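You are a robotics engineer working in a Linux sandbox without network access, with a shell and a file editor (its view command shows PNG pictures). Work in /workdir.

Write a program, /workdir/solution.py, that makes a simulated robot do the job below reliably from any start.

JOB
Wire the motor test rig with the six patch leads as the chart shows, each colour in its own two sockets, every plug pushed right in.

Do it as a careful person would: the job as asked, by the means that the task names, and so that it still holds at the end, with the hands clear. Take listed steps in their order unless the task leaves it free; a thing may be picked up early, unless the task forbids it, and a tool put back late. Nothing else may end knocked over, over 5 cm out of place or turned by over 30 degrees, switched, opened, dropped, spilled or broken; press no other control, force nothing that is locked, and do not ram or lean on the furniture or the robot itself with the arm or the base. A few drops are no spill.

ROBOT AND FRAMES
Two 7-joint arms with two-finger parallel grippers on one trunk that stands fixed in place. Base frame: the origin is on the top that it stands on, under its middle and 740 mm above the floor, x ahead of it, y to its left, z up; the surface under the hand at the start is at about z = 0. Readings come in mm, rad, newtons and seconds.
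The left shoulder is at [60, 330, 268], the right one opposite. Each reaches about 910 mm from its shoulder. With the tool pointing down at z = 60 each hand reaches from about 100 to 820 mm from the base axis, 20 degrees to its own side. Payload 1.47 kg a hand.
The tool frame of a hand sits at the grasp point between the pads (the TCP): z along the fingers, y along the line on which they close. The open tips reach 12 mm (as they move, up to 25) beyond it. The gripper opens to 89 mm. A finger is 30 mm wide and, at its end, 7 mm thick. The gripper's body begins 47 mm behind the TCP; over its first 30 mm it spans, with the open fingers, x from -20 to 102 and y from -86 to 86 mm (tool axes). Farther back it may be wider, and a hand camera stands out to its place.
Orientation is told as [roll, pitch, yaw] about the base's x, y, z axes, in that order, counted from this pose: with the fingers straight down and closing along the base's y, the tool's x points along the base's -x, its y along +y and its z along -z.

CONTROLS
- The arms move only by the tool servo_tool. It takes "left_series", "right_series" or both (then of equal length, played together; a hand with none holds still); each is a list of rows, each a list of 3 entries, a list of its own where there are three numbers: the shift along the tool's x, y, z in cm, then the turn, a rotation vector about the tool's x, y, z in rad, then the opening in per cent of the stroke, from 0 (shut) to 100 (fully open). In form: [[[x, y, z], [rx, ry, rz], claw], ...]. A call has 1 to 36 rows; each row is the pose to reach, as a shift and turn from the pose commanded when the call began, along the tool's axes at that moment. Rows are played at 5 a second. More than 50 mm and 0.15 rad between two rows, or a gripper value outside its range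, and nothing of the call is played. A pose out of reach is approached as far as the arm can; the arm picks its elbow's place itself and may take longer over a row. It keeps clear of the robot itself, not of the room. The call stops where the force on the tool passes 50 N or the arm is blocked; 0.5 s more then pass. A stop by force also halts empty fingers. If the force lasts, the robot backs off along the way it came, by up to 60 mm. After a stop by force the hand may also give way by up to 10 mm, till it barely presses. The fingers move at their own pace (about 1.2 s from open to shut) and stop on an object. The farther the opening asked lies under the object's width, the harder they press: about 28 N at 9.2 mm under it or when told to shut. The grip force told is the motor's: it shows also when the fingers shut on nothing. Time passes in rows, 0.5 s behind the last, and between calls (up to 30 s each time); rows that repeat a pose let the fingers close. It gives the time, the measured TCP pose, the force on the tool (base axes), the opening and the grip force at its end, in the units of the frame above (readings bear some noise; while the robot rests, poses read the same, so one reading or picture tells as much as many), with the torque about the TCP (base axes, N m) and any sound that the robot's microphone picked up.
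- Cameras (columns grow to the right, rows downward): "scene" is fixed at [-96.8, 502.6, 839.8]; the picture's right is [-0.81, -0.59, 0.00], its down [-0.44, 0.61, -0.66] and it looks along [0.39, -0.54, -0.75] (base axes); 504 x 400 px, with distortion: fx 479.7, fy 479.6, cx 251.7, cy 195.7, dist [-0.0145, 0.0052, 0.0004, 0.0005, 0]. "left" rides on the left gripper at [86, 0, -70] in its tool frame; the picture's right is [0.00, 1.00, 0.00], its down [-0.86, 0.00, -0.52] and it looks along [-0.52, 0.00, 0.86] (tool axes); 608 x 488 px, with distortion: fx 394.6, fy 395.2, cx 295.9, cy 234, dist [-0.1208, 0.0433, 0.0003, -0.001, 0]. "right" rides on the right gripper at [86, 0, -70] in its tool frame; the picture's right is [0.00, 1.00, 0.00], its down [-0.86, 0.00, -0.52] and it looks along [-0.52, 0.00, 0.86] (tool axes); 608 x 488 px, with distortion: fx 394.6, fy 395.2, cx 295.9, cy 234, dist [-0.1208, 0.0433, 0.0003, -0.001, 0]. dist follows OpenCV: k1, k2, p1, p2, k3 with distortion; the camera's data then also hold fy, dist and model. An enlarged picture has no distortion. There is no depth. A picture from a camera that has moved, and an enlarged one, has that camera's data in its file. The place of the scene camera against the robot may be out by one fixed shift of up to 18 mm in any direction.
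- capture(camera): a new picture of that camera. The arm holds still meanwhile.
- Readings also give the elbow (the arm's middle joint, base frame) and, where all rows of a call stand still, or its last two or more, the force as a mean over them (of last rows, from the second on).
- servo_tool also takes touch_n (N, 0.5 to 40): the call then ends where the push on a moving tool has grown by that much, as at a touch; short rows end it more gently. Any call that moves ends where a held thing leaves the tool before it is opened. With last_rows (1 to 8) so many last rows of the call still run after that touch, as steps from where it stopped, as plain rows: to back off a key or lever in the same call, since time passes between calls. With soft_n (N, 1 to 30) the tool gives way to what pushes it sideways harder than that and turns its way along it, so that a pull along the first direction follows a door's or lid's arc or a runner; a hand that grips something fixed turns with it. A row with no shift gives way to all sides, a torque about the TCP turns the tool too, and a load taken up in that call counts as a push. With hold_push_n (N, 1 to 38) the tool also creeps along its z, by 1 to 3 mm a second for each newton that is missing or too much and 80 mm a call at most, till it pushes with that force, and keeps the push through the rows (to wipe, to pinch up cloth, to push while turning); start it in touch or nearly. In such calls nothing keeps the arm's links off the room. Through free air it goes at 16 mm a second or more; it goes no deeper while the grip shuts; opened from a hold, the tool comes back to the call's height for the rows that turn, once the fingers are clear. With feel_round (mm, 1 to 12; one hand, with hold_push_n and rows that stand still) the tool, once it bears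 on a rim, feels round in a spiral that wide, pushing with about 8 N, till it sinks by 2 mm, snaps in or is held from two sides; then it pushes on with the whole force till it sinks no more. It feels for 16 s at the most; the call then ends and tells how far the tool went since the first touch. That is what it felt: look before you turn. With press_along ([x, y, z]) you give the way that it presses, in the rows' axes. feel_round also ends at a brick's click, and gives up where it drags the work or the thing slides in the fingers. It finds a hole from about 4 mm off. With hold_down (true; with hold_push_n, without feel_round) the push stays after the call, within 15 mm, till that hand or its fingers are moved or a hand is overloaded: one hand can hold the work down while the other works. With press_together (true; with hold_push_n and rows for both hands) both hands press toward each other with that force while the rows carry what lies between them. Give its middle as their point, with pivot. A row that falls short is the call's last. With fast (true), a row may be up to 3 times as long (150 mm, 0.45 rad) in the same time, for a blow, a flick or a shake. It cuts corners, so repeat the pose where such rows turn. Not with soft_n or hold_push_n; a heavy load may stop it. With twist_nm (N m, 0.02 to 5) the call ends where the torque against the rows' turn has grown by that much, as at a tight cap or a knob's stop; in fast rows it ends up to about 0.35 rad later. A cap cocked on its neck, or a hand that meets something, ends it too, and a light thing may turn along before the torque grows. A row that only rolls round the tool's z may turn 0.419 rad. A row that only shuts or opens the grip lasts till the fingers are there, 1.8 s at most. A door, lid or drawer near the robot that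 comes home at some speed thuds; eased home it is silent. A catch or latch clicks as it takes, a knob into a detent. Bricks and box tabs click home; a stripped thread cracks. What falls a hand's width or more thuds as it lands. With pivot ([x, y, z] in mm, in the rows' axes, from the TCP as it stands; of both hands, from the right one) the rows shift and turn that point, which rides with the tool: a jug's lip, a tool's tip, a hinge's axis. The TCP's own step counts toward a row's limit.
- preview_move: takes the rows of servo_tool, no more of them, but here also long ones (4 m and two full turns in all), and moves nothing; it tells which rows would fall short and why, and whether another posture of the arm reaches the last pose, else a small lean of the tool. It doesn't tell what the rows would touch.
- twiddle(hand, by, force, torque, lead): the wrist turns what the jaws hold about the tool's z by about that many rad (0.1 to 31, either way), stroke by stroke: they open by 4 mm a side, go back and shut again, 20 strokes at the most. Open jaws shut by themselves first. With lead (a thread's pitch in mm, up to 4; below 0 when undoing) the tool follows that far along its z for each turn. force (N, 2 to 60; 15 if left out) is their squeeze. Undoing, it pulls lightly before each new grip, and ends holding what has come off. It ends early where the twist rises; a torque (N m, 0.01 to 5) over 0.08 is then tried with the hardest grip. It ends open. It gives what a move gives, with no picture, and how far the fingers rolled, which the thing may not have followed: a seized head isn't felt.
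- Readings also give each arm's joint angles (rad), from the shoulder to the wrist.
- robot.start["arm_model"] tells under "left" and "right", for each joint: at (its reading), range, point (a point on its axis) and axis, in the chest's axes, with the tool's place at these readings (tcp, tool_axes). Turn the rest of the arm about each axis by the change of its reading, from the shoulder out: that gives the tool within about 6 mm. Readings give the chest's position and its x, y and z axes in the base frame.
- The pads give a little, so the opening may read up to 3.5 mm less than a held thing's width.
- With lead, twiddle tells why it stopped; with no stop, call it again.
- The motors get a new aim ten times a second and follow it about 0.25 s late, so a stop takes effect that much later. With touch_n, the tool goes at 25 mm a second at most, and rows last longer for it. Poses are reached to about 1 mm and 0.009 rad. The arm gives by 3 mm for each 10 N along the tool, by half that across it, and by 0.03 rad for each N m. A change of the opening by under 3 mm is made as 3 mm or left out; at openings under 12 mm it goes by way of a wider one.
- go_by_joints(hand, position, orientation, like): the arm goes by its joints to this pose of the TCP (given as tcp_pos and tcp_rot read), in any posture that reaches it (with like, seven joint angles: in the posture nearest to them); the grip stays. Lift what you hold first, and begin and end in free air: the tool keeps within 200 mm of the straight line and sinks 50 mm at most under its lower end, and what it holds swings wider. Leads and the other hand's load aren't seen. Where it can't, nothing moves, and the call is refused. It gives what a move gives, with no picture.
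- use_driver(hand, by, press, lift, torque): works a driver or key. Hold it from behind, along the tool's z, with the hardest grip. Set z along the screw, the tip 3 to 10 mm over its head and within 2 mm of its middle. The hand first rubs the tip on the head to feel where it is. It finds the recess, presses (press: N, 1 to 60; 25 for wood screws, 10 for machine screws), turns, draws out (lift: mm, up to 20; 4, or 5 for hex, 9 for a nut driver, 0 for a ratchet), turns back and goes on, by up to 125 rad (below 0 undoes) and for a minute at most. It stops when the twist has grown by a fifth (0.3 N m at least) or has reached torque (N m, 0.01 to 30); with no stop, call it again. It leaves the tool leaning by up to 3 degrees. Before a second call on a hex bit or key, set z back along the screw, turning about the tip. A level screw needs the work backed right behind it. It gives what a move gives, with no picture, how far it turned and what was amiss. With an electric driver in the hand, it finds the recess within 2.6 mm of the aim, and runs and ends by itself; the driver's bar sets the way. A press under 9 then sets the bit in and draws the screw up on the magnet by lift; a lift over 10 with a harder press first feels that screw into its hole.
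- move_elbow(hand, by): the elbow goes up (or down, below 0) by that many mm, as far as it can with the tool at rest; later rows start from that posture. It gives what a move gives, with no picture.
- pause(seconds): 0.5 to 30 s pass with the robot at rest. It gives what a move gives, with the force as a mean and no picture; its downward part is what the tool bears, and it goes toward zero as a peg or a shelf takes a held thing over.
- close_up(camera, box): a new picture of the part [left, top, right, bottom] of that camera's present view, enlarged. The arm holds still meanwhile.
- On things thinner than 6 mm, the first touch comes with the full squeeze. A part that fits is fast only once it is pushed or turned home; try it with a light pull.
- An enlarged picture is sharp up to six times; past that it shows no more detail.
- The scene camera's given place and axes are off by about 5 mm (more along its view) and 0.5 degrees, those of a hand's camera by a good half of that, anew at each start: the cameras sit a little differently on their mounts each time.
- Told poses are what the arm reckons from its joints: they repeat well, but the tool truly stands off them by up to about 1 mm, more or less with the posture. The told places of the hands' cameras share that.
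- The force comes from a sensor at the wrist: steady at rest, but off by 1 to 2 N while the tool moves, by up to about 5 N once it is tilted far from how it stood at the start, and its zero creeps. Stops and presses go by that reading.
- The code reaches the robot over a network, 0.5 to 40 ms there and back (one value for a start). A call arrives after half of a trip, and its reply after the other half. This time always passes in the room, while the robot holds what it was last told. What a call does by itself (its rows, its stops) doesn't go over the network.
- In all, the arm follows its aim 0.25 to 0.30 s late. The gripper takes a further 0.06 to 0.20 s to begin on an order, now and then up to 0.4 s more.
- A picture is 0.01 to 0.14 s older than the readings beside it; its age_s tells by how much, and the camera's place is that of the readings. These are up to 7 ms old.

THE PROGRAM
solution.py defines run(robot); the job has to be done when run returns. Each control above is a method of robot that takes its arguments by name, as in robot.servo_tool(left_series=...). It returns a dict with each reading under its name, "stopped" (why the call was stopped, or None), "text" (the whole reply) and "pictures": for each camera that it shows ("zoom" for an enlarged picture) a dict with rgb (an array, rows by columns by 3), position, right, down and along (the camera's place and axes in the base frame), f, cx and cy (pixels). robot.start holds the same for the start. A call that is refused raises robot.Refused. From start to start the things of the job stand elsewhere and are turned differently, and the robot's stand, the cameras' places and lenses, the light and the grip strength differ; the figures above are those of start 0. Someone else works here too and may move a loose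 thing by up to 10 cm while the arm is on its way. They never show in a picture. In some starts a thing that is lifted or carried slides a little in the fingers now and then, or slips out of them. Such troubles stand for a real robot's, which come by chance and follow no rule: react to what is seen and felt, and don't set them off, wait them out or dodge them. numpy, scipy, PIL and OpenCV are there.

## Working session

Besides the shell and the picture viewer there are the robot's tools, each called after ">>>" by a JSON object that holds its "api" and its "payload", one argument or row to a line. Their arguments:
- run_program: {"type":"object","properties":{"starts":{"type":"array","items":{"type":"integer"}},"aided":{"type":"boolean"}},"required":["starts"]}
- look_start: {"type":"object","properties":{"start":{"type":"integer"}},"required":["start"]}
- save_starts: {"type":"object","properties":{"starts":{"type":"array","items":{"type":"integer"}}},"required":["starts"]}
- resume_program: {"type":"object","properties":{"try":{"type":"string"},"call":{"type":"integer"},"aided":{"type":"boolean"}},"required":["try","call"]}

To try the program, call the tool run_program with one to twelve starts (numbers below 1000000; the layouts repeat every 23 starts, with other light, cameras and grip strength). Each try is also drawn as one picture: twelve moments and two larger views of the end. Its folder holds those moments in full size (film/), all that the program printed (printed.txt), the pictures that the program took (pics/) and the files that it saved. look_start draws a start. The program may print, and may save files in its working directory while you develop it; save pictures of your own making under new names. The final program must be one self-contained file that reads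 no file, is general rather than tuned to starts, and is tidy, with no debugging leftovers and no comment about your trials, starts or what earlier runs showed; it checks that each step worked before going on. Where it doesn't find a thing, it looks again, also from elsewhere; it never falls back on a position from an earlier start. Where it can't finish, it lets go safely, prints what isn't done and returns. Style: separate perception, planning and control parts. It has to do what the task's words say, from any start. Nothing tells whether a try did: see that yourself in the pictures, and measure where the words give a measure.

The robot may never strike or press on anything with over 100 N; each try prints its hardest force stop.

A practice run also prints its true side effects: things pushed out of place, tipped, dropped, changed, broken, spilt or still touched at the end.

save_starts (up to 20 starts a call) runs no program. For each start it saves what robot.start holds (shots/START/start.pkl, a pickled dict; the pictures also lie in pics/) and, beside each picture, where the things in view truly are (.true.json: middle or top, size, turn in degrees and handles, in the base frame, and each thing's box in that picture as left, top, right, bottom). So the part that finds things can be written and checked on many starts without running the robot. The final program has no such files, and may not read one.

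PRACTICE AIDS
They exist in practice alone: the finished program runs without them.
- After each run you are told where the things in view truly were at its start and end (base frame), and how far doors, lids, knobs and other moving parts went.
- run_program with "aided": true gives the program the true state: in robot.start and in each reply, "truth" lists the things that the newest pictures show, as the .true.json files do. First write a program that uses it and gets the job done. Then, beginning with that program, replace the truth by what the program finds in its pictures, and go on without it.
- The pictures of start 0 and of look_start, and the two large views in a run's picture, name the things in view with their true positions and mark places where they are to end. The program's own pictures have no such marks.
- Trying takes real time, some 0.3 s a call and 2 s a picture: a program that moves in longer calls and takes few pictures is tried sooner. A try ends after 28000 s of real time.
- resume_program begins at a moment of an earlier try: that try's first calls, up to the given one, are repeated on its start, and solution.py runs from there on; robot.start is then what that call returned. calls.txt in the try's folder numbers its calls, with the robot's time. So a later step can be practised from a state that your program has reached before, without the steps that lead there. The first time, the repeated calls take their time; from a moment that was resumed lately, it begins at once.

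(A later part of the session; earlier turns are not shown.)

```bash
cd /workdir; cat src/k_control.py src/l_cell.py src/m_lookout.py
```

```text
# ======================================================================
# Control: the robot's tools, with the latest readings
# ======================================================================

STROKE = 89.0
YIELDING = np.array([0.4, 0.4, 0.36])  # mm for each newton


class Setback(Exception):
    """A step didn't work; the job decides what to try next."""


class Arms:
    def __init__(self, robot):
        self.robot = robot
        self.kinematics = {hand: Kinematics(robot.start, hand) for hand in HANDS}
        self.calibrations = {hand: Calibration(self.kinematics[hand]) for hand in HANDS}
        self.told_poses, self.poses, self.joints, self.openings, self.forces = {}, {}, {}, {}, {}
        self._read(robot.start)
        self.claws = {hand: float(np.clip(100 * self.openings[hand] / STROKE, 0, 100)) for hand in HANDS}

    def _read(self, reply):
        self.swaying = False
        for hand in HANDS:
            if hand + "_tcp_pos" in reply:
                self.told_poses[hand] = np.r_[reply[hand + "_tcp_pos"], reply[hand + "_tcp_rot"]]
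                self.joints[hand] = np.array(reply[hand + "_joint angles"], float)
                self.poses[hand] = self.calibrations[hand].pose(self.told_poses[hand], self.joints[hand])
                self.openings[hand] = reply[hand + "_opening"]
                self.forces[hand] = np.array(reply[hand + "_ft_force"], float)
        return reply

    def play(self, routes, **options):
        """Plays equally long routes of closely spaced poses, one for each hand that moves; returns the last reply."""
        for first in range(0, max(map(len, routes.values())), 22):
            series = {}
            for hand, route in routes.items():
                now, part = self.poses[hand], np.asarray(route[first:first + 22])
                frame = frames_of(now)
                shifts, turns = (part[:, :3] - now[:3]) @ frame / 10, turn_between(frame, frames_of(part))
                series[hand + "_series"] = [[shift.tolist(), spin.tolist(), self.claws[hand]] for shift, spin in zip(shifts, turns)]
            try:
                reply = self._read(self.robot.servo_tool(**series, **options))
            except self.robot.Refused as refusal:
                raise Setback(f"a move was refused: {refusal}") from refusal
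            if reply["stopped"]:
                break
        return reply

    def follow(self, hand, route, opening=None, **options):
        if opening is not None:
            self.claws[hand] = float(np.clip(100 * opening / STROKE, 0, 100))
        return self.play({hand: route}, **options)

    def move(self, hand, goal, step=35.0, **options):
        """A straight move, in rows of `step` mm at most."""
        return self.follow(hand, straight_route(self.poses[hand], goal, step), **options)

    def reach_together(self, ways, step=30.0):
        """Takes one hand or both through free air by way of some poses, and checks that they got there."""
        routes = {hand: [self.poses[hand]] for hand in ways}
        for goals in zip(*ways.values()):
            count = max(len(straight_route(route[-1], goal, step)) for route, goal in zip(routes.values(), goals))
            for route, goal in zip(routes.values(), goals):
                route += list(straight_route(route[-1], goal, step, count))
        reply = self.play({hand: route[1:] for hand, route in routes.items()})
        for hand, route in routes.items():
            miss = np.linalg.norm(self.poses[hand][:3] - route[-1][:3])
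            slant = np.linalg.norm(turn_between(frames_of(self.poses[hand]), frames_of(route[-1])))
            if miss > 4.0 or slant > 0.05:
                raise Setback(f"the {hand} hand fell {miss:.0f} mm and {slant:.2f} rad short: {reply['stopped']}")

    def reach_through(self, hand, poses, step=30.0):
        self.reach_together({hand: poses}, step)

    def wait(self, seconds):
        self._read(self.robot.pause(seconds=seconds))

    def push(self, hand, force, unloaded):
        """One step toward a straight downward push. The hand gives way to side loads, which would wedge a pin."""
        excess = self.forces[hand] - unloaded - force * UP
        self.follow(hand, [shifted(self.poses[hand], np.clip(YIELDING * excess, -3.5, [3.5, 3.5, 10.0]))])

    def set_opening(self, hand, opening):
        return self.follow(hand, [self.poses[hand]], opening)

    def swing(self, hand, joints):
        """A straight move of the joints; a long or refused one is cut short. Returns its aim, or None."""
        start = self.joints[hand]
        longest = min(1.0, 1.7 / (np.abs(joints - start).max() + 1e-9))
        for share in (longest, longest / 2, longest / 4):
            aim = start + share * (joints - start)
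            tcp, tool, _, _ = self.kinematics[hand].forward(aim[None])
            pose = pose_of(tcp[0], tool[0])
            try:
                reply = self._read(self.robot.go_by_joints(hand=hand, position=pose[:3].tolist(),
                                                           orientation=pose[3:].tolist(), like=aim.tolist()))
            except self.robot.Refused:
                continue
            self.swaying = True
            if reply["stopped"]:
                raise Setback(f"the {hand} arm was stopped: {reply['stopped']}")
            return aim
        return None

    def picture(self, camera, box=None):
        if self.swaying:
            self.wait(0.5)
        if box is None:
            return self.robot.capture(camera=camera)["pictures"][camera]
        return self.robot.close_up(camera=camera, box=[int(round(edge)) for edge in box])["pictures"]["zoom"]

    def view(self, hand):
        return self.calibrations[hand].view(self.picture(hand), self.joints[hand])

    def camera(self, hand):
        """The hand's camera as it stands now, without a new picture."""
        pose = self.told_poses[hand]
        right, down, along = (frames_of(pose) @ CAMERA_AXES).T
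        place = dict(position=carried(pose, CAMERA_PLACE[None])[0], right=right, down=down, along=along)
        return self.calibrations[hand].view({**self.robot.start["pictures"][hand], **place}, self.joints[hand])

    def enlarged(self, hand, points, border):
        """An enlarged view of the points, with a border in mm round them."""
        points, camera = np.atleast_2d(points), self.camera(hand)
        uv = camera.project(points)
        pad = border * camera.px_per_mm(points.mean(0))
        low, high = uv.min(0) - pad, uv.max(0) + pad
        half = np.clip(((high - low) / camera.size).max(), 1 / 6, 1.0) * camera.size / 2
        centre = np.clip((low + high) / 2, half, camera.size - half)
        return self.calibrations[hand].view(self.picture(hand, np.r_[centre - half, centre + half]), self.joints[hand])


# ======================================================================
# Control: getting about the workstation and looking at things
# ======================================================================

class Cell:
    """The two arms in their room."""

    def __init__(self, robot):
        self.arms = Arms(robot)
        self.rng = np.random.default_rng(0)
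        self.parked = set()
        rig, lead = locate_rig([View(picture) for picture in robot.start["pictures"].values()])
        if lead < 1.2:
            rig, lead = locate_rig([View(self.arms.picture(camera)) for camera in ("scene",) + HANDS])
        if lead < 1.1:
            raise Setback("the rig is not to be seen")
        self.room = Room(rig, self.arms.kinematics, self.arms.joints)

    @property
    def rig(self):
        return self.room.rig

    def go(self, hand, goal):
        """Brings an arm through free air to a posture, or to one near it of the same pose. Tells whether it could."""
        path = []
        for _ in range(12):
            if np.abs(self.arms.joints[hand] - goal).max() < 0.01:
                return True
            path = path or free_path(self.room, hand, goal, self.rng)
            if not path:
                return False
            self.parked.discard(hand)
            aim = self.arms.swing(hand, path[0])
            if aim is None:
                return False
            off = np.abs(self.arms.joints[hand] - aim).max()
            if np.allclose(aim, goal):
                return off < 0.3
            path = [] if off > 0.06 else path[int(np.allclose(aim, path[0])):]
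        return False

    def go_to_best(self, hand, joints, costs):
        for k in np.argsort(costs)[:4]:
            if np.isfinite(costs[k]) and self.go(hand, joints[k]):
                return
        raise Setback(f"the {hand} arm has no way to get there")

    def park(self, hand):
        if hand not in self.parked:
            self.go_to_best(hand, *parking_choices(self.room, hand))
            self.parked.add(hand)

    def room_for(self, hand):
        return self.room if other_hand(hand) in self.parked else cleared_for(self.room, hand)

    def hands_for(self, point):
        """Both hands, the handier for a place first."""
        return sorted(HANDS, key=lambda hand: np.linalg.norm((point - self.arms.kinematics[hand].shoulder)[:2])
                      + 150 * (hand in self.parked))

    def aim_camera(self, points, distance, **wishes):
        """Brings the camera of either hand to look at some points, and returns that hand."""
        choices = []
        for hand in self.hands_for(np.atleast_2d(points).mean(0)):
            joints, costs = look_choices(self.room_for(hand), hand, points, distance, **wishes)
            choices.append((costs.min(initial=np.inf) + 2.0 * len(choices), hand, joints, costs))
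            if choices[0][0] < 5.0:
                break
        for _, hand, joints, costs in sorted(choices, key=lambda choice: choice[0]):
            try:
                self.park(other_hand(hand))
                self.go_to_best(hand, joints, costs)
                return hand
            except Setback:
                continue
        raise Setback("neither camera can be brought there")

    def sight_sockets_from_round_about(self, hand):
        """Looks at the sockets in widely different postures: (hand, joints, picture, sightings) for each look."""
        self.park(other_hand(hand))
        sockets = self.rig.to_base(SOCKET_POINTS)
        sockets = sockets[np.argsort(np.abs(sockets[:, 1] - self.arms.kinematics[hand].shoulder[1]))]
        groups, looks = (sockets[:6], sockets[3:9], sockets[6:]), []
        for number in range(15):
            toward = unit(0.45 * level(2.4 * number) - UP)
            joints, costs = look_choices(self.room, hand, groups[number % 3], 260.0, toward)
            for _, earlier, _, _ in looks:
                costs += 5.0 * np.exp(-((joints - earlier) ** 2).sum(1) / 3.0)
            if len(looks) == 7 or costs.min(initial=np.inf) > 9.0:
                continue
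            try:
                self.go_to_best(hand, joints, costs)
            except Setback:
                continue
            picture = self.arms.picture(hand)
            seen = sight_sockets(View(picture), self.rig)
            if len(seen) >= 5:
                looks.append((hand, self.arms.joints[hand], picture, seen))
        if len(looks) < 3:
            raise Setback(f"the {hand} camera doesn't find the sockets")
        return looks

    def calibrate(self):
        """Measures the rig's place and what the arms and their cameras are off by."""
        looks = [look for hand in HANDS for look in self.sight_sockets_from_round_about(hand)]
        rig, self.arms.calibrations, misfit = calibrate(looks, self.rig, self.arms.kinematics)
        debug("calib", rig.place, round(misfit, 2), [len(s[3]) for s in looks])
        if misfit > 2.0:
            raise Setback("the sockets seen don't fit the rig")
        self.room = Room(rig, self.arms.kinematics, self.arms.joints)

    def read_wiring(self):
        """Finds the chart, and reads from it the two sockets of each colour."""
        guess, views = Chart(self.rig.to_base([180.0, 0.0, 0.0]), self.rig.place[2]), []
        points = guess.drawn(grid([-150, 0, 140], [-230, 0, 230]))
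        for _ in range(4):
            views.append(self.arms.view(self.aim_camera(points, 480.0, toward=-guess.facing, unlike=views)))
            chart, share = locate_chart(views[-1], self.rig)
            wiring = read_chart(views[-1], chart) if share > 0.8 else None
            if wiring:
                self.room.chart = chart
                return wiring
        raise Setback("the chart can't be read")

# ======================================================================
# Control: looking for the plugs, and measuring them
# ======================================================================

class Lookout:
    """Knows where the loose plugs were last seen, and which lead lay across which."""

    def __init__(self, cell):
        self.cell = cell
        spots = cell.rig.to_base(lifted(grid(np.arange(-320, 390, 40), np.arange(-500, 500, 40)), 0))
        spots = lifted(spots, cell.rig.height(spots))
        self.spots = spots[[cell.room.is_open_ground(spot + 400 * UP, spot + 5 * UP) for spot in spots]]
        racks = cell.rig.to_base(lifted(grid(np.linspace(-120, 120, 5), [-304, 304]), RACK_Z))
        self.hints = {colour: racks for colour in COLOURS}
        self.plugs = {colour: [] for colour in COLOURS}
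        self.crossings, self.phantoms = set(), []

    def urgency(self, seated, reach):
        """For each spot, how far it is from where a plug that is still missing should be; inf if none can be there."""
        distances = np.full(len(self.spots), np.inf)
        for colour, partners in seated.items():
            known = partners + [plug for plug in self.plugs[colour] if plug.score > SURE_SCORE]
            if len(known) < 2:
                here = cKDTree(self.hints[colour][:, :2]).query(self.spots[:, :2])[0]
                if known:
                    here[np.linalg.norm((self.spots - known[0].origin)[:, :2], axis=1) > LEAD_LENGTH + 10] = np.inf
                distances = np.minimum(distances, here)
        return np.where(distances < reach, distances, np.inf)

    def candidates(self, view, colours):
        """The plugs that a view seems to show, but for those that a closer look has not borne out."""
        return [(colour, plug) for colour, plug in find_plugs(view, self.cell.room, colours)
                if plug.score > (0.48 if colour in GREYS else 0.35)
                and not any(c == colour and np.linalg.norm((place - plug.middle)[:2]) < 10 for c, place in self.phantoms)]

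    def note(self, view, seated):
        """Adds what a view shows to what is known."""
        for colour, plug in self.candidates(view, list(seated)):
            if all(13 < np.linalg.norm((plug.middle - partner.middle)[:2]) < 235 for partner in seated[colour]):
                plugs = sorted(self.plugs[colour] + [plug], key=lambda p: -p.score)
                self.plugs[colour] = [p for i, p in enumerate(plugs)
                                      if all(np.linalg.norm((p.middle - q.middle)[:2]) > 13 for q in plugs[:i])][:3]
        self.crossings |= crossing_leads(view, self.cell.room, list(seated))

    def search(self, seated, reach):
        """Looks for the loose plugs of some colours within `reach` of where they should be.

        `seated` lists for each of these colours its plug that is home, if any."""
        arms, unseen = self.cell.arms, np.ones(len(self.spots), bool)
        for colour in seated:
            self.forget(colour)
        while np.isfinite(urgency := np.where(unseen, self.urgency(seated, reach), np.inf)).any():
            first = urgency.argmin()
            group = (np.linalg.norm(self.spots - self.spots[first], axis=1) < 300) & (urgency < urgency[first] + 95)
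            unseen[first] = False
            try:
                hand = self.cell.aim_camera(self.spots[group], 380.0)
            except Setback:
                continue
            pose, eye = arms.poses[hand][None], arms.camera(hand).position
            shown = in_picture(pose, self.spots)[0] & ~self.cell.room.robot_hides(hand, arms.joints[hand][None], eye[None], self.spots)[0]
            unseen[first] = shown[first]
            unseen &= shown | (np.linalg.norm(self.spots - self.spots[first], axis=1) > 45)
            while np.isfinite(urgency := np.where(unseen & shown, self.urgency(seated, reach), np.inf)).any():
                first = urgency.argmin()
                near = (np.linalg.norm(self.spots - self.spots[first], axis=1) < 110) & (urgency < urgency[first] + 95)
                view = arms.enlarged(hand, self.spots[near].mean(0), 112.0)
                self.note(view, seated)
                unseen &= ~(shown & view.contains(view.project(self.spots), 50))
                unseen[first] = False
        for colour, partners in seated.items():
            plugs = self.plugs[colour]
            self.plugs[colour] = [p for p in plugs if np.linalg.norm(p.origin - plugs[0].origin) < 235][:2 - len(partners)]
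            if plugs:
                self.hints[colour] = np.array([plug.middle for plug in self.plugs[colour]])
        debug("search", " | ".join(c + "".join(" (%d,%d,%d)%.2f" % (*self.cell.rig.to_local(p.origin), p.score) for p in self.plugs[c]) for c in seated), [a + ">" + b for a, b in self.crossings if a in seated])

    def forget(self, colour):
        self.plugs[colour] = []
        self.crossings = {pair for pair in self.crossings if colour not in pair}

    def close_views(self, place, count):
        """Enlarged views of a place: one from above, the others from different sides."""
        views = []
        for _ in range(count):
            try:
                views.append(self.cell.arms.enlarged(self.cell.aim_camera(place, 210.0, unlike=views), place, 48.0))
            except Setback:
                if len(views) < 2:
                    raise
        return views

    def measure(self, colour, rough):
        """The exact pose of a plug that was seen, and the leads round it."""
        views = self.close_views(rough.middle, 3)
        salient, possible = zip(*(lead_maps(view, view.px_per_mm(rough.middle)) for view in views))
        middle = triangulate(views, [maps[colour] for maps in salient], rough.middle)
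        middles = np.vstack([middle, middle + 3 * np.eye(3), middle - 3 * np.eye(3), rough.middle])
        plug = fit_plug(views, [maps[colour] for maps in possible], middles, 10)
        debug("measure", colour, plug=plug, views=views, rig=self.cell.rig)
        if plug.score < 0.3:
            self.phantoms.append((colour, rough.middle))
        return settled(plug, self.cell.rig), Clutter(views, self.cell.rig, plug.middle, colour, plug)

    def measure_standing(self, colour, socket, count=3):
        """The exact pose of the plug in a socket, with a low score if there is none; and the leads round it."""
        middle = socket + 14 * UP
        views = self.close_views(middle, count)
        possible = [lead_maps(view, view.px_per_mm(middle))[1][colour] for view in views]
        plug = StandingPlugFitter(views, possible, middle).fit(socket)
        debug("standing", colour, plug=plug, views=views, rig=self.cell.rig)
        return plug, Clutter(views, self.cell.rig, middle, colour, plug)

    def measure_hanging(self, colour, holder, anchor, aside):
        """The plug and the cable that hang from a point of a tool, as they are once that has turned them before the
        other hand's camera. That looks from its own side, or `aside` rad from there."""
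        cell, arms, hand = self.cell, self.cell.arms, other_hand(holder)
        top = carried(arms.poses[holder], anchor[None])[0]
        near = top - (HANG - 25) * UP
        toward = unit(level(heading(near - arms.kinematics[hand].shoulder) + aside) - 0.6 * UP)
        cell.go_to_best(hand, *look_choices(cell.room, hand, near + grid([-40, 40], [-40, 40], [-45, 45]), 310.0, toward))
        turns = plan_turns(cell.room, holder, arms.poses[holder], top)
        if turns is None:
            raise Setback(f"the {holder} hand can't turn the lead")
        shots = []
        for pose in turns:
            arms.reach_through(holder, [pose])
            arms.wait(1.0)
            shots.append((arms.enlarged(hand, near, 105.0), arms.poses[holder]))
        views = [view.moved(*motion(pose, arms.poses[holder])) for view, pose in shots]
        plug, cable = find_hanging(views, colour, carried(arms.poses[holder], anchor[None])[0])
        debug("hanging", colour, (plug.middle - top).round(), plug=plug, views=views, rig=cell.rig, dump=(colour, [(v.position, v.axes) for v in views], carried(arms.poses[holder], anchor[None])[0]))
        if plug.score < 0.42:
            raise Setback(f"no plug is to be seen on the hanging {colour} lead")
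        return plug, cable

    def others(self, plug):
        """The loose plugs but for one."""
        return [p for plugs in self.plugs.values() for p in plugs
                if p.score > SURE_SCORE and np.linalg.norm((p.middle - plug.middle)[:2]) > 8]
```

```bash
cd /workdir; cat src/n_handwork.py src/o_job.py
```

```text
# ======================================================================
# Control: taking, setting in and pressing home
# ======================================================================

SEATED_TOP = BODY_FOOT - BODY_TOP
PLUG_WIDTHS, CABLE_WIDTHS = (10.0, 13.6), (0.9, 7.5)
STEEPEST_PITCH = np.radians(63.0)
PRESS_FORCES = (7.0, 12.0, 16.0, 19.0, 21.0, 23.0, 25.0, 27.0, 29.0, 30.0, 30.0, 30.0)


class Hold:
    """What a hand has of a lead, in the tool's axes: the point held, about where the cable falls from, and the plug."""

    def __init__(self, point, anchor, plug=None):
        self.point, self.anchor, self.plug = point, anchor, plug
        self.widths = PLUG_WIDTHS if plug else CABLE_WIDTHS
        self.misses, self.yaw = 0, None

    @classmethod
    def of_plug(cls, plug):
        return cls(plug.origin, plug.boot_end + 15 * plug.boot, plug)


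class Handwork:
    def __init__(self, cell):
        self.cell, self.arms = cell, cell.arms
        self.holds = {}

    def place(self, hand):
        """Where the point is that a hand holds."""
        return carried(self.arms.poses[hand], self.holds[hand].point[None])[0]

    def slipped(self):
        """The hands that have lost what they held."""
        return [hand for hand, hold in self.holds.items() if self.arms.openings[hand] < hold.widths[0]]

    def mind_lead(self, top, radius):
        """Keeps the other arm clear of a lead that hangs from a point."""
        self.cell.room.lead = (top, top - (HANG + 15) * UP, radius)

    def lower(self, hand, goal, touch, step=1.5):
        """Goes slowly toward a pose until it is there or touches; returns how far above it the hand stopped."""
        self.arms.move(hand, goal, step, touch_n=touch)
        return self.arms.poses[hand][2] - goal[2]

    def come_to_entry(self, carry, opening):
        if not self.cell.go(carry.hand, carry.entry):
            raise Setback(f"the {carry.hand} arm has no way to the plug")
        if abs(self.arms.claws[carry.hand] * STROKE / 100 - opening) > 0.5:
            self.arms.set_opening(carry.hand, opening)

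    def come_above(self, carry, opening, height):
        self.cell.park(other_hand(carry.hand))
        self.come_to_entry(carry, opening)
        self.arms.reach_through(carry.hand, [raised(carry.route[0], height)], 20.0)

    def drift(self, hand, colour, plug):
        """Looks from above the grasp whether the plug is still there, and returns how far off it seems."""
        if not in_picture(self.arms.poses[hand][None], plug.middle[None]).all():
            return np.zeros(3)
        view = self.arms.enlarged(hand, plug.middle, 30.0)
        fitter = PlugFitter([view], [lead_maps(view, view.px_per_mm(plug.middle))[1][colour]], plug.middle)
        seen = fitter.refine(plug.origin, plug.frame, near_pose(plug, 1.5, 0.01))
        debug("drift", seen.middle - plug.middle, plug=seen, views=[view], rig=self.cell.rig)
        if fitter.colour_share(seen.origin[None], seen.frame[None])[0] < 0.3:
            raise Setback(f"the {colour} plug is no longer where it was")
        return (seen.middle - plug.middle) * (seen.score > 0.5)

    def shut(self, hand, hold):
        """Shuts the fingers, and checks that what they hold is of the right width."""
        self.arms.set_opening(hand, 0.0)
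        debug("shut", self.arms.openings[hand])
        if not hold.widths[0] < self.arms.openings[hand] < hold.widths[1]:
            raise Setback(f"the fingers shut to {self.arms.openings[hand]:.1f} mm")
        self.holds[hand] = hold

    def take(self, hand, pose, hold):
        if self.lower(hand, raised(pose, 5.0), 8.0, 5.0) > 3 or self.lower(hand, raised(pose, -0.6), 3.5, 1.0) > 4.0:
            raise Setback(f"something stops the fingers {self.arms.poses[hand][2] - pose[2]:.0f} mm too high")
        self.shut(hand, hold)

    def catch(self, catch, colour):
        """Takes a plug that hangs in the air, after a closer look on the way in."""
        hand, grasp, views = catch.hand, catch.route[0], []
        plug = catch.held.carried_to(grasp)
        self.come_to_entry(catch, AIR_OPENING)
        try:
            for distance in (ENTRY_RISE, 50.0):
                self.arms.reach_through(hand, [drawn_back(grasp, distance)], 20.0)
                views.append(self.arms.enlarged(hand, plug.middle, 40.0))
            fitter = PlugFitter(views, [lead_maps(view, view.px_per_mm(plug.middle))[1][colour] for view in views], plug.middle)
            origins = plug.origin + grid(*[np.arange(-8, 9, 2)] * 2) @ views[-1].axes[:, :2].T
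            seen = fitter.best_of(origins, np.tile(plug.frame, (len(origins), 1, 1)), 1.5, 3, near_pose(plug, 2.0, 0.04))
            debug("nearer", (seen.middle - plug.middle) @ frames_of(grasp), round(np.degrees(np.linalg.norm(turn_between(plug.frame, seen.frame)))), plug=seen, views=views, rig=self.cell.rig)
            if seen.score < 0.35:
                raise Setback(f"the {colour} plug doesn't hang where it should")
            spin = seen.frame @ plug.frame.T
            grasp = moved_poses(grasp, spin, seen.origin - spin @ plug.origin)
            self.arms.reach_through(hand, [drawn_back(grasp, 40.0), grasp, grasp], 10.0)
            self.shut(hand, Hold.of_plug(seen.seen_from(self.arms.poses[hand])))
        except Setback:
            self.arms.set_opening(hand, AIR_OPENING)
            self.arms.move(hand, drawn_back(grasp, ENTRY_RISE), 20.0)
            raise

    def carry(self, ways):
        """Takes one hand or both through some poses, as long as they keep hold."""
        for first in range(0, max(map(len, ways.values())), 7):
            for hand, poses in ways.items():
                if not arm_can_follow(cleared_for(self.cell.room, hand), hand, poses[first:first + 7], -15.0):
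                    raise Setback(f"the {hand} arm has no room to go on")
            self.arms.reach_together({hand: poses[first:first + 7] for hand, poses in ways.items()}, 25.0)
            if self.slipped():
                raise Setback("the lead slipped out of the fingers")

    def let_go(self, hand):
        """Drops one end of a lead that the other hand holds too, and draws back."""
        del self.holds[hand]
        self.arms.set_opening(hand, 50.0)
        self.arms.wait(1.0)
        self.arms.move(hand, drawn_back(self.arms.poses[hand], 70.0), 20.0)

    def inspect(self, hand, colour):
        """How the plug now sits in the fingers: the other hand looks from the side."""
        cell, other, held = self.cell, other_hand(hand), self.holds[hand].plug
        cost, showing = plan_showing(cell.room, hand, self.arms.poses[hand], held) or (np.inf, None)
        if cost > 10.0:
            debug("inspect none", cost)
            return held
        self.carry({hand: showing[None]})
        pose = self.arms.poses[hand]
        cell.go_to_best(other, *side_look_choices(cell.room, other, held, pose))
        view = self.arms.enlarged(other, held.carried_to(pose).origin + 6 * held.carried_to(pose).pin, 36.0)
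        cell.park(other)
        seen = HeldPlugFitter(view, colour, pose).fit(held)
        debug("inspect", round(cost, 1), (seen.tip - held.tip) @ np.c_[np.cross([0, 1, 0], held.pin), held.pin], plug=seen.carried_to(pose), views=[view], rig=self.cell.rig, dump=(colour, held, pose, seen))
        return seen if seen.score > 0.35 else held

    def set_in(self, hand, held, socket, yaw):
        """Lowers the pin into the socket as far as it goes easily and the fingers allow, and lets go."""
        angles = upright_angles(held.pin, yaw)
        if angles[1] > STEEPEST_PITCH + 0.2:
            raise Setback("the plug has turned too far in the fingers")
        angles[1] = min(angles[1], STEEPEST_PITCH)
        mouth = pose_with(held.tip, socket, angles)
        goal = raised(mouth, -min(14.5, carried(mouth, HAND_POINTS)[:, 2].min() - PANEL_Z - 0.3))

        def depth():
            return mouth[2] - self.arms.poses[hand][2]

        self.arms.reach_through(hand, [raised(mouth, 12.0), raised(mouth, 3.0)])
        unloaded = self.arms.forces[hand]
        self.lower(hand, goal, 6.0)
        debug("depth", round(depth(), 1), "of", round(mouth[2] - goal[2], 1))
        if depth() < 4.0:
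            self.arms.follow(hand, [self.arms.poses[hand]] * 3, hold_push_n=10.0, feel_round=4.0,
                             press_along=(-UP @ frames_of(mouth)).tolist())
            debug("feel", round(depth(), 1), (self.arms.poses[hand] - mouth)[:2], self.arms.forces[hand] - unloaded)
        self.bear_down(hand, (5.0, 7.0, 8.0, 8.0), unloaded, min(mouth[2] - 9.0, goal[2] + 4.0))
        debug("stood", round(depth(), 1))
        if depth() < 6.0 or self.arms.openings[hand] < PLUG_WIDTHS[0]:
            self.arms.move(hand, raised(mouth, 28.0), 10.0)
            raise Setback("the pin didn't go into the socket")
        del self.holds[hand]
        self.arms.set_opening(hand, OPENING + 2)
        self.arms.reach_through(hand, [raised(self.arms.poses[hand], height) for height in (10.0, 35.0, ENTRY_RISE)])

    def bear_down(self, hand, forces, unloaded, floor):
        """Pushes down with each force in turn until the hand is below a height, eases off, and returns the height reached."""
        for force in forces:
            if self.arms.poses[hand][2] > floor:
                self.arms.push(hand, force, unloaded)
                debug("  push", force, round(self.arms.poses[hand][2] - floor, 1), self.arms.forces[hand] - unloaded) if VERBOSE else None
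        reached = self.arms.poses[hand][2]
        for _ in range(4):
            if np.linalg.norm(self.arms.forces[hand] - unloaded) > 2.5:
                self.arms.push(hand, 0.0, unloaded)
        return reached

    def press(self, touch):
        """Pushes on the top of the plug in a socket with the shut fingers, and tells whether it is home."""
        hand, top = touch.hand, touch.route[0]
        self.come_above(touch, 0.0, 17.0)
        unloaded = self.arms.forces[hand]
        first = self.lower(hand, raised(top, -4.0), 4.0) - 4.0
        proud = self.bear_down(hand, PRESS_FORCES, unloaded, top[2] + 0.8) - top[2]
        if proud < 0.8:
            proud = self.bear_down(hand, (10.0, 16.0), unloaded, top[2] - 2.5) - top[2]
        debug("press", round(first, 1), round(proud, 1))
        self.arms.move(hand, raised(top, 15.0))
        self.arms.reach_through(hand, [raised(top, ENTRY_RISE)])
        return -2.5 < proud < 0.8

    def withdraw(self, hand):
        """Sets down whatever the hand holds, and lifts it clear with the fingers wide enough to keep hold of nothing."""
        def height():
            return self.cell.room.furniture_distance(carried(self.arms.poses[hand], HAND_POINTS)).min()

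        self.holds.pop(hand, None)
        if self.arms.claws[hand] == 0 and self.arms.openings[hand] > 1.0:
            self.arms.move(hand, raised(self.arms.poses[hand], -max(height() - 8, 0)), 5.0, touch_n=5.0)
        if height() < ENTRY_RISE - 20:
            self.arms.set_opening(hand, OPENING + 2)
            tips = carried(self.arms.poses[hand], HAND_POINTS[HAND_POINTS[:, 2] > 15])
            above = raised(self.arms.poses[hand], max((self.cell.rig.height(tips, 25.0) + 3 - tips[:, 2]).max(), 3))
            self.arms.move(hand, above, 10.0)
            self.arms.set_opening(hand, 44.0)
            self.arms.move(hand, raised(above, ENTRY_RISE - height()), 20.0)
        self.arms.set_opening(hand, OPENING)

# ======================================================================
# The job
# ======================================================================

PINCH_COST = 4.0
STANDING_SCORE = 0.45
MOST_TRIES = 14
PREFERRED_ORDER = ("red", "blue", "green", "yellow", "white", "black")


class Job:
    """Knows what is in the sockets and in the hands, and chooses each next step by that."""

    def __init__(self, robot):
        self.cell = Cell(robot)
        self.arms, self.work = self.cell.arms, Handwork(self.cell)
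        self.wiring, self.lookout, self.errand = {}, None, None
        self.plugs = {}  # the plugs in the sockets, home or not
        self.home, self.doubtful, self.checked = set(), set(), set()
        self.tries, self.presses = dict.fromkeys(COLOURS, 0), dict.fromkeys(SOCKETS, 0)
        self.airs, self.failed_grasps = 0, []

    def prepare(self):
        self.cell.calibrate()
        self.wiring = self.cell.read_wiring()
        self.lookout = Lookout(self.cell)

    def colour_of(self, name):
        return next(colour for colour, names in self.wiring.items() if name in names)

    def partner_of(self, name):
        return next(other for other in self.wiring[self.colour_of(name)] if other != name)

    # ---- picking a lead up

    def next_colour(self, fresh):
        """Of the leads that are still loose: one that lies on the rig, else one that lies uppermost."""
        lookout = self.lookout

        def rank(colour):
            return (4 * sum(lower == colour and upper in fresh for upper, lower in lookout.crossings)
                    + 3 * (2 - sum(plug.score > SURE_SCORE for plug in lookout.plugs[colour]))
                    - 12 * within(BOARD, self.cell.rig.to_local(lookout.hints[colour])).any()
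                    + 1.5 * self.tries[colour] + 0.5 * PREFERRED_ORDER.index(colour))

        likeliest = lookout.hints[min(fresh, key=rank)]
        group = [c for c in fresh if cKDTree(likeliest).query(lookout.hints[c])[0].min() < 230]
        lookout.search({c: [] for c in group}, 125.0)
        if not any(plug.score > SURE_SCORE for c in group for plug in lookout.plugs[c]):
            lookout.search({c: [] for c in group}, np.inf)
        return min(group, key=rank)

    def best_hand(self, place, plan):
        """The cheaper of the carries that `plan` makes for each hand; the second hand is asked only if need be."""
        best = None
        for penalty, hand in zip((0.0, 0.5), self.cell.hands_for(place)):
            if best is None or best.cost > GOOD_COST - 1:
                if carry := plan(self.cell.room_for(hand), hand):
                    carry.cost += penalty
                    best = cheapest([best, carry])
        return best

    def with_failures(self, poses, costs):
        """The costs of grasps, raised for those like one that has failed."""
        for failed in self.failed_grasps:
            costs = costs + 3.0 * ((np.linalg.norm(poses[:, :3] - failed[:3], axis=1) < 8)
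                                   & (np.linalg.norm(frames_of(poses) - frames_of(failed), axis=(1, 2)) < 0.4))
        return costs

    def lift_by_plug(self, plug, clutter, far_end):
        rolled, roll = rolled_down(plug)
        poses, costs = plug_grasps(self.cell.room, rolled, clutter, self.errand.others + self.lookout.others(plug))
        debug("grasps", costs[:3], round(np.degrees(roll)))
        if len(poses) == 0:
            return None
        costs = self.with_failures(poses, costs) + 4.0 * roll ** 2
        lift = self.best_hand(plug.origin, lambda room, hand: plan_lift(room, hand, self.errand, rolled, poses, costs, far_end))
        if lift:
            lift.plug, lift.hold, lift.top = plug, Hold.of_plug(rolled.seen_from(lift.route[0])), -4
        return lift

    def lift_by_cable(self, plug, clutter, far_end):
        pinches = cable_pinches(self.cell.room, clutter, self.errand.colour, plug, self.errand.others + self.lookout.others(plug))
        pinches = [(place, poses, self.with_failures(poses, costs) + PINCH_COST) for place, poses, costs in pinches]
        for place, poses, costs in sorted(pinches, key=lambda pinch: pinch[2].min())[:4]:
            if lift := self.best_hand(place, lambda room, hand: plan_pinch(room, hand, place, poses, costs, far_end)):
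                points = np.array([place, place + 20 * unit(place - plug.origin)])
                lift.plug, lift.hold, lift.top = None, Hold(*in_tool(lift.route[:1], points)[0]), -1
                return lift
        return None

    def begin(self, colour):
        self.tries[colour] += 1
        self.airs = 0
        self.checked.clear()
        self.errand = Errand(self.cell.rig, colour, self.wiring[colour], self.plugs)

    def grasp(self, lift):
        colour, hand = self.errand.colour, lift.hand
        debug("lift", colour, hand, "plug" if lift.plug else "cable", round(lift.cost, 1), lift.route[0])
        self.failed_grasps.append(lift.route[0])
        self.work.come_above(lift, OPENING, 40.0)
        drift = self.work.drift(hand, colour, lift.plug) if lift.plug else np.zeros(3)
        self.work.take(hand, shifted(lift.route[0], drift), lift.hold)
        self.lookout.forget(colour)

    def pick_up(self, colour):
        """Takes a loose lead by a plug, or else by its cable, and holds it up."""
        self.begin(colour)
        seen, measured, best = self.lookout.plugs[colour], [], None
        for rough in sorted(seen, key=lambda p: plug_grasps(self.cell.room, rolled_down(p)[0], None, [])[1].min(initial=5.0)):
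            plug, clutter = self.lookout.measure(colour, rough)
            if plug.score > 0.3:
                measured.append((plug, clutter, next((p for p in seen if p is not rough), None)))
            if plug.score > SURE_SCORE - 0.05:
                best = cheapest([best, self.lift_by_plug(*measured[-1])])
            if best and best.cost < GOOD_COST - 1:
                break
        if best is None or best.cost > GOOD_COST + 1:
            best = cheapest([best] + [self.lift_by_cable(*sight) for sight in measured])
        if best is None:
            raise Setback(f"no way to take the {colour} lead")
        self.grasp(best)
        self.work.carry({best.hand: best.part(0, best.top)})

    def pull_out(self, name):
        """Takes a plug out of its socket again; if its partner is in none, the whole lead is held up by it."""
        colour, partner = self.colour_of(name), self.plugs.get(self.partner_of(name))
        self.begin(colour)
        if partner is None:
            self.lookout.hints[colour] = self.plugs[name].origin[None]
            self.lookout.search({colour: [self.plugs[name]]}, 150.0)
        plug, clutter = self.lookout.measure_standing(colour, self.cell.rig.sockets[name])
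        self.doubtful.add(name)
        if plug.score < STANDING_SCORE:
            raise Setback(f"there is no {colour} plug to be seen in {name}")
        if partner:
            self.errand.serve_both(name)
        lift = self.lift_by_plug(plug, clutter, None if partner else next(iter(self.lookout.plugs[colour]), None))
        if lift is None:
            raise Setback(f"no way to take the {colour} plug out again")
        self.grasp(lift)
        self.forget_plug(name)
        lift.hold.yaw = lift.route[-1][5]
        self.work.carry({lift.hand: lift.part(0, 1 if partner else lift.top)})

    # ---- with a lead in the hands

    def carry_on(self, hand, corners):
        """Takes a hand with its lead along some corners, with the other arm out of the way."""
        self.cell.park(other_hand(hand))
        carry = cheapest(carries_on(self.cell.room, hand, self.arms.poses[hand], Line(corners)))
        if carry:
            self.work.carry({hand: carry.route[1:]})
        return carry is not None

    def catch_far_end(self, holder):
        """Holds the lead up with one hand, and takes the plug that hangs below with the other."""
        work, colour, hold, top = self.work, self.errand.colour, self.work.holds[holder], top_place(holder)
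        place = work.place(holder)
        if np.linalg.norm(place - top) > 20 or np.linalg.norm(lean_and_twist(self.arms.poses[holder])[0]) > 0.05:
            work.mind_lead(place, 60.0)
            if not self.carry_on(holder, [(place, 0, 1, 0), (aloft(place), 0.3, 0.5, 0), (top, 1, 0, 0)]):
                raise Setback(f"the {holder} hand can't hold the lead up")
        work.mind_lead(carried(self.arms.poses[holder], hold.anchor[None])[0], 75.0)
        plug, cable = self.lookout.measure_hanging(colour, holder, hold.anchor, (0.0, 0.7, -0.5)[(self.airs - 1) % 3])
        plan = plan_catch(self.cell.room, holder, self.arms.poses[holder], self.errand, plug, cable)
        if plan is None:
            raise Setback(f"no way to take the hanging {colour} plug")
        offer, catch = plan
        debug("catch", round(catch.cost, 1), catch.route[0], "slant", round(np.degrees(np.arccos(catch.held.pin[2]))), catch.held.boot)
        work.carry({holder: offer.route[1:]})
        work.mind_lead(offer.line.points[-1] + HANG * UP, 30.0)
        work.catch(catch, colour)

    def bring_in(self):
        """With both hands on a lead: brings it to the rig and sets one plug in, or else leaves it to one hand."""
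        work, holds = self.work, self.work.holds
        weaker, surer = sorted(holds, key=lambda hand: -holds[hand].misses if holds[hand].plug else -np.inf)
        helds = {hand: hold.plug for hand, hold in holds.items()}
        fit = holds[weaker].plug and not holds[surer].misses
        descent = fit and plan_descent(self.cell.room, self.arms.poses, helds, self.errand, surer)
        if descent:
            for hand, carry in descent.items():
                holds[hand].yaw = carry.route[-1][5]
            work.carry({hand: carry.part(0, DESCENT_STEPS) for hand, carry in descent.items()})
            self.set_in(surer, helds[surer])
            return
        plug = helds[surer].carried_to(self.arms.poses[surer])
        if release := plan_release(self.cell.room, weaker, self.arms.poses[weaker], work.place(weaker), plug):
            work.carry({weaker: release.route[1:]})
        work.let_go(weaker)

    def set_in(self, hand, held):
        hold, name = self.work.holds[hand], self.errand.names[hand]
        hold.misses += 1
        self.work.set_in(hand, held, self.errand.sockets[hand], hold.yaw)
        boot = frames_of(np.r_[0, 0, 0, upright_angles(held.pin, hold.yaw)]) @ held.boot
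        self.plugs[name], self.presses[name] = seated_plug(self.errand.sockets[hand], heading(boot)), 0
        debug("IN", self.errand.colour, name)

    def set_second_in(self, hand):
        """Shows the plug to the other hand, whose plug is in its socket, and sets it in."""
        hold, socket = self.work.holds[hand], self.errand.sockets[hand]
        partner = self.plugs[self.partner_of(self.errand.names[hand])]
        if hold.misses > 2:
            self.work.withdraw(hand)
            return
        place = lifted(partner.origin + 105 * unit(socket - partner.origin), HOVER_Z - 15)
        self.work.carry({hand: pose_with(hold.point, place, upright_angles(hold.plug.pin, hold.yaw))[None]})
        held = self.work.inspect(hand, self.errand.colour)
        self.work.carry({hand: pose_with(held.tip, socket + 30 * UP, upright_angles(hold.plug.pin, hold.yaw))[None]})
        self.set_in(hand, held)

    def put_down(self):
        """Gives up on the lead in the hands, and lays it on a rack if it can."""
        *others, hand = self.work.holds
        for other in others:
            self.work.let_go(other)
        rig, place = self.cell.rig, self.work.place(hand)
        racks = [rig.to_base([[x, y, RACK_Z], [-x, y, RACK_Z]]) for y in (304, -304) for x in (70, -70)]
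        try:
            if not any(name in self.plugs for name in self.wiring[self.errand.colour]):
                self.work.mind_lead(place, 60.0)
                any(self.carry_on(hand, lay_corners(place, *ends)) for ends in racks[::int(side_of(hand))])
        finally:
            self.lookout.hints[self.errand.colour] = self.work.place(hand)[None]
            self.work.withdraw(hand)

    def go_on_in_the_air(self):
        hand = next(iter(self.work.holds))
        self.airs += 1
        if self.airs > 12:
            self.put_down()
        elif len(self.work.holds) == 2:
            self.bring_in()
        elif self.partner_of(self.errand.names[hand]) in self.plugs:
            self.set_second_in(hand)
        else:
            self.catch_far_end(hand)

    # ---- with the plugs in their sockets

    def forget_plug(self, name):
        self.plugs.pop(name, None)
        self.home.discard(name)
        self.doubtful.discard(name)

    def press_home(self, name):
        self.presses[name] += 1
        self.doubtful.add(name)
        top = self.cell.rig.sockets[name] + SEATED_TOP * UP
        others = [plug for other, plug in self.plugs.items() if other != name]
        touch = self.best_hand(top, lambda room, hand: plan_touch(room, hand, top, others))
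        if touch is None or not self.work.press(touch):
            raise Setback(f"the {self.colour_of(name)} plug is not home in {name}")
        self.doubtful.discard(name)
        self.home.add(name)
        debug("SEATED", name, len(self.home))

    def look_at(self, name):
        """Looks whether there is a plug in a socket, and whether it is home."""
        colour, socket = self.colour_of(name), self.cell.rig.sockets[name]
        self.forget_plug(name)
        self.doubtful.add(name)
        plug, _ = self.lookout.measure_standing(colour, socket, 2)
        self.doubtful.discard(name)
        self.lookout.hints[colour] = socket[None]
        if plug.score > STANDING_SCORE:
            self.plugs[name] = seated_plug(socket, heading(plug.boot))
            if self.presses[name] and plug.origin[2] - PANEL_Z - BODY_FOOT < 1.3:
                self.home.add(name)
                self.checked.add(name)

    # ---- step by step

    def step(self):
        """Does the next thing; tells whether there was any left to do."""
        self.cell.room.lead = None
        hopeful = [name for name in self.plugs if self.tries[self.colour_of(name)] < MOST_TRIES]
        fresh = [c for c, names in self.wiring.items() if self.tries[c] < MOST_TRIES and not set(names) & set(self.plugs)]
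        if self.work.holds:
            self.go_on_in_the_air()
        elif self.doubtful:
            self.look_at(min(self.doubtful))
        elif lone := [name for name in hopeful if self.partner_of(name) not in self.plugs]:
            self.pull_out(lone[0])
        elif proud := [name for name in hopeful if name not in self.home]:
            name = min(proud, key=self.presses.get)
            (self.press_home if self.presses[name] < 2 else self.pull_out)(name)
        elif fresh:
            self.pick_up(self.next_colour(fresh))
        elif unchecked := [name for name in SOCKETS if name in self.home - self.checked]:
            self.look_at(unchecked[0])
        else:
            return False
        return True

    def recover(self):
        """After a setback: notes what the hands have lost, and lifts the empty ones clear."""
        for hand in self.work.slipped():
            self.lookout.hints[self.errand.colour] = self.work.place(hand)[None]
            del self.work.holds[hand]
        for hand in set(HANDS) - self.cell.parked - set(self.work.holds):
            self.work.withdraw(hand)

    def wire(self):
        for _ in range(300):
            try:
                if not self.step():
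                    return
            except Setback as setback:
                print("Setback:", setback)
                self.recover()
```

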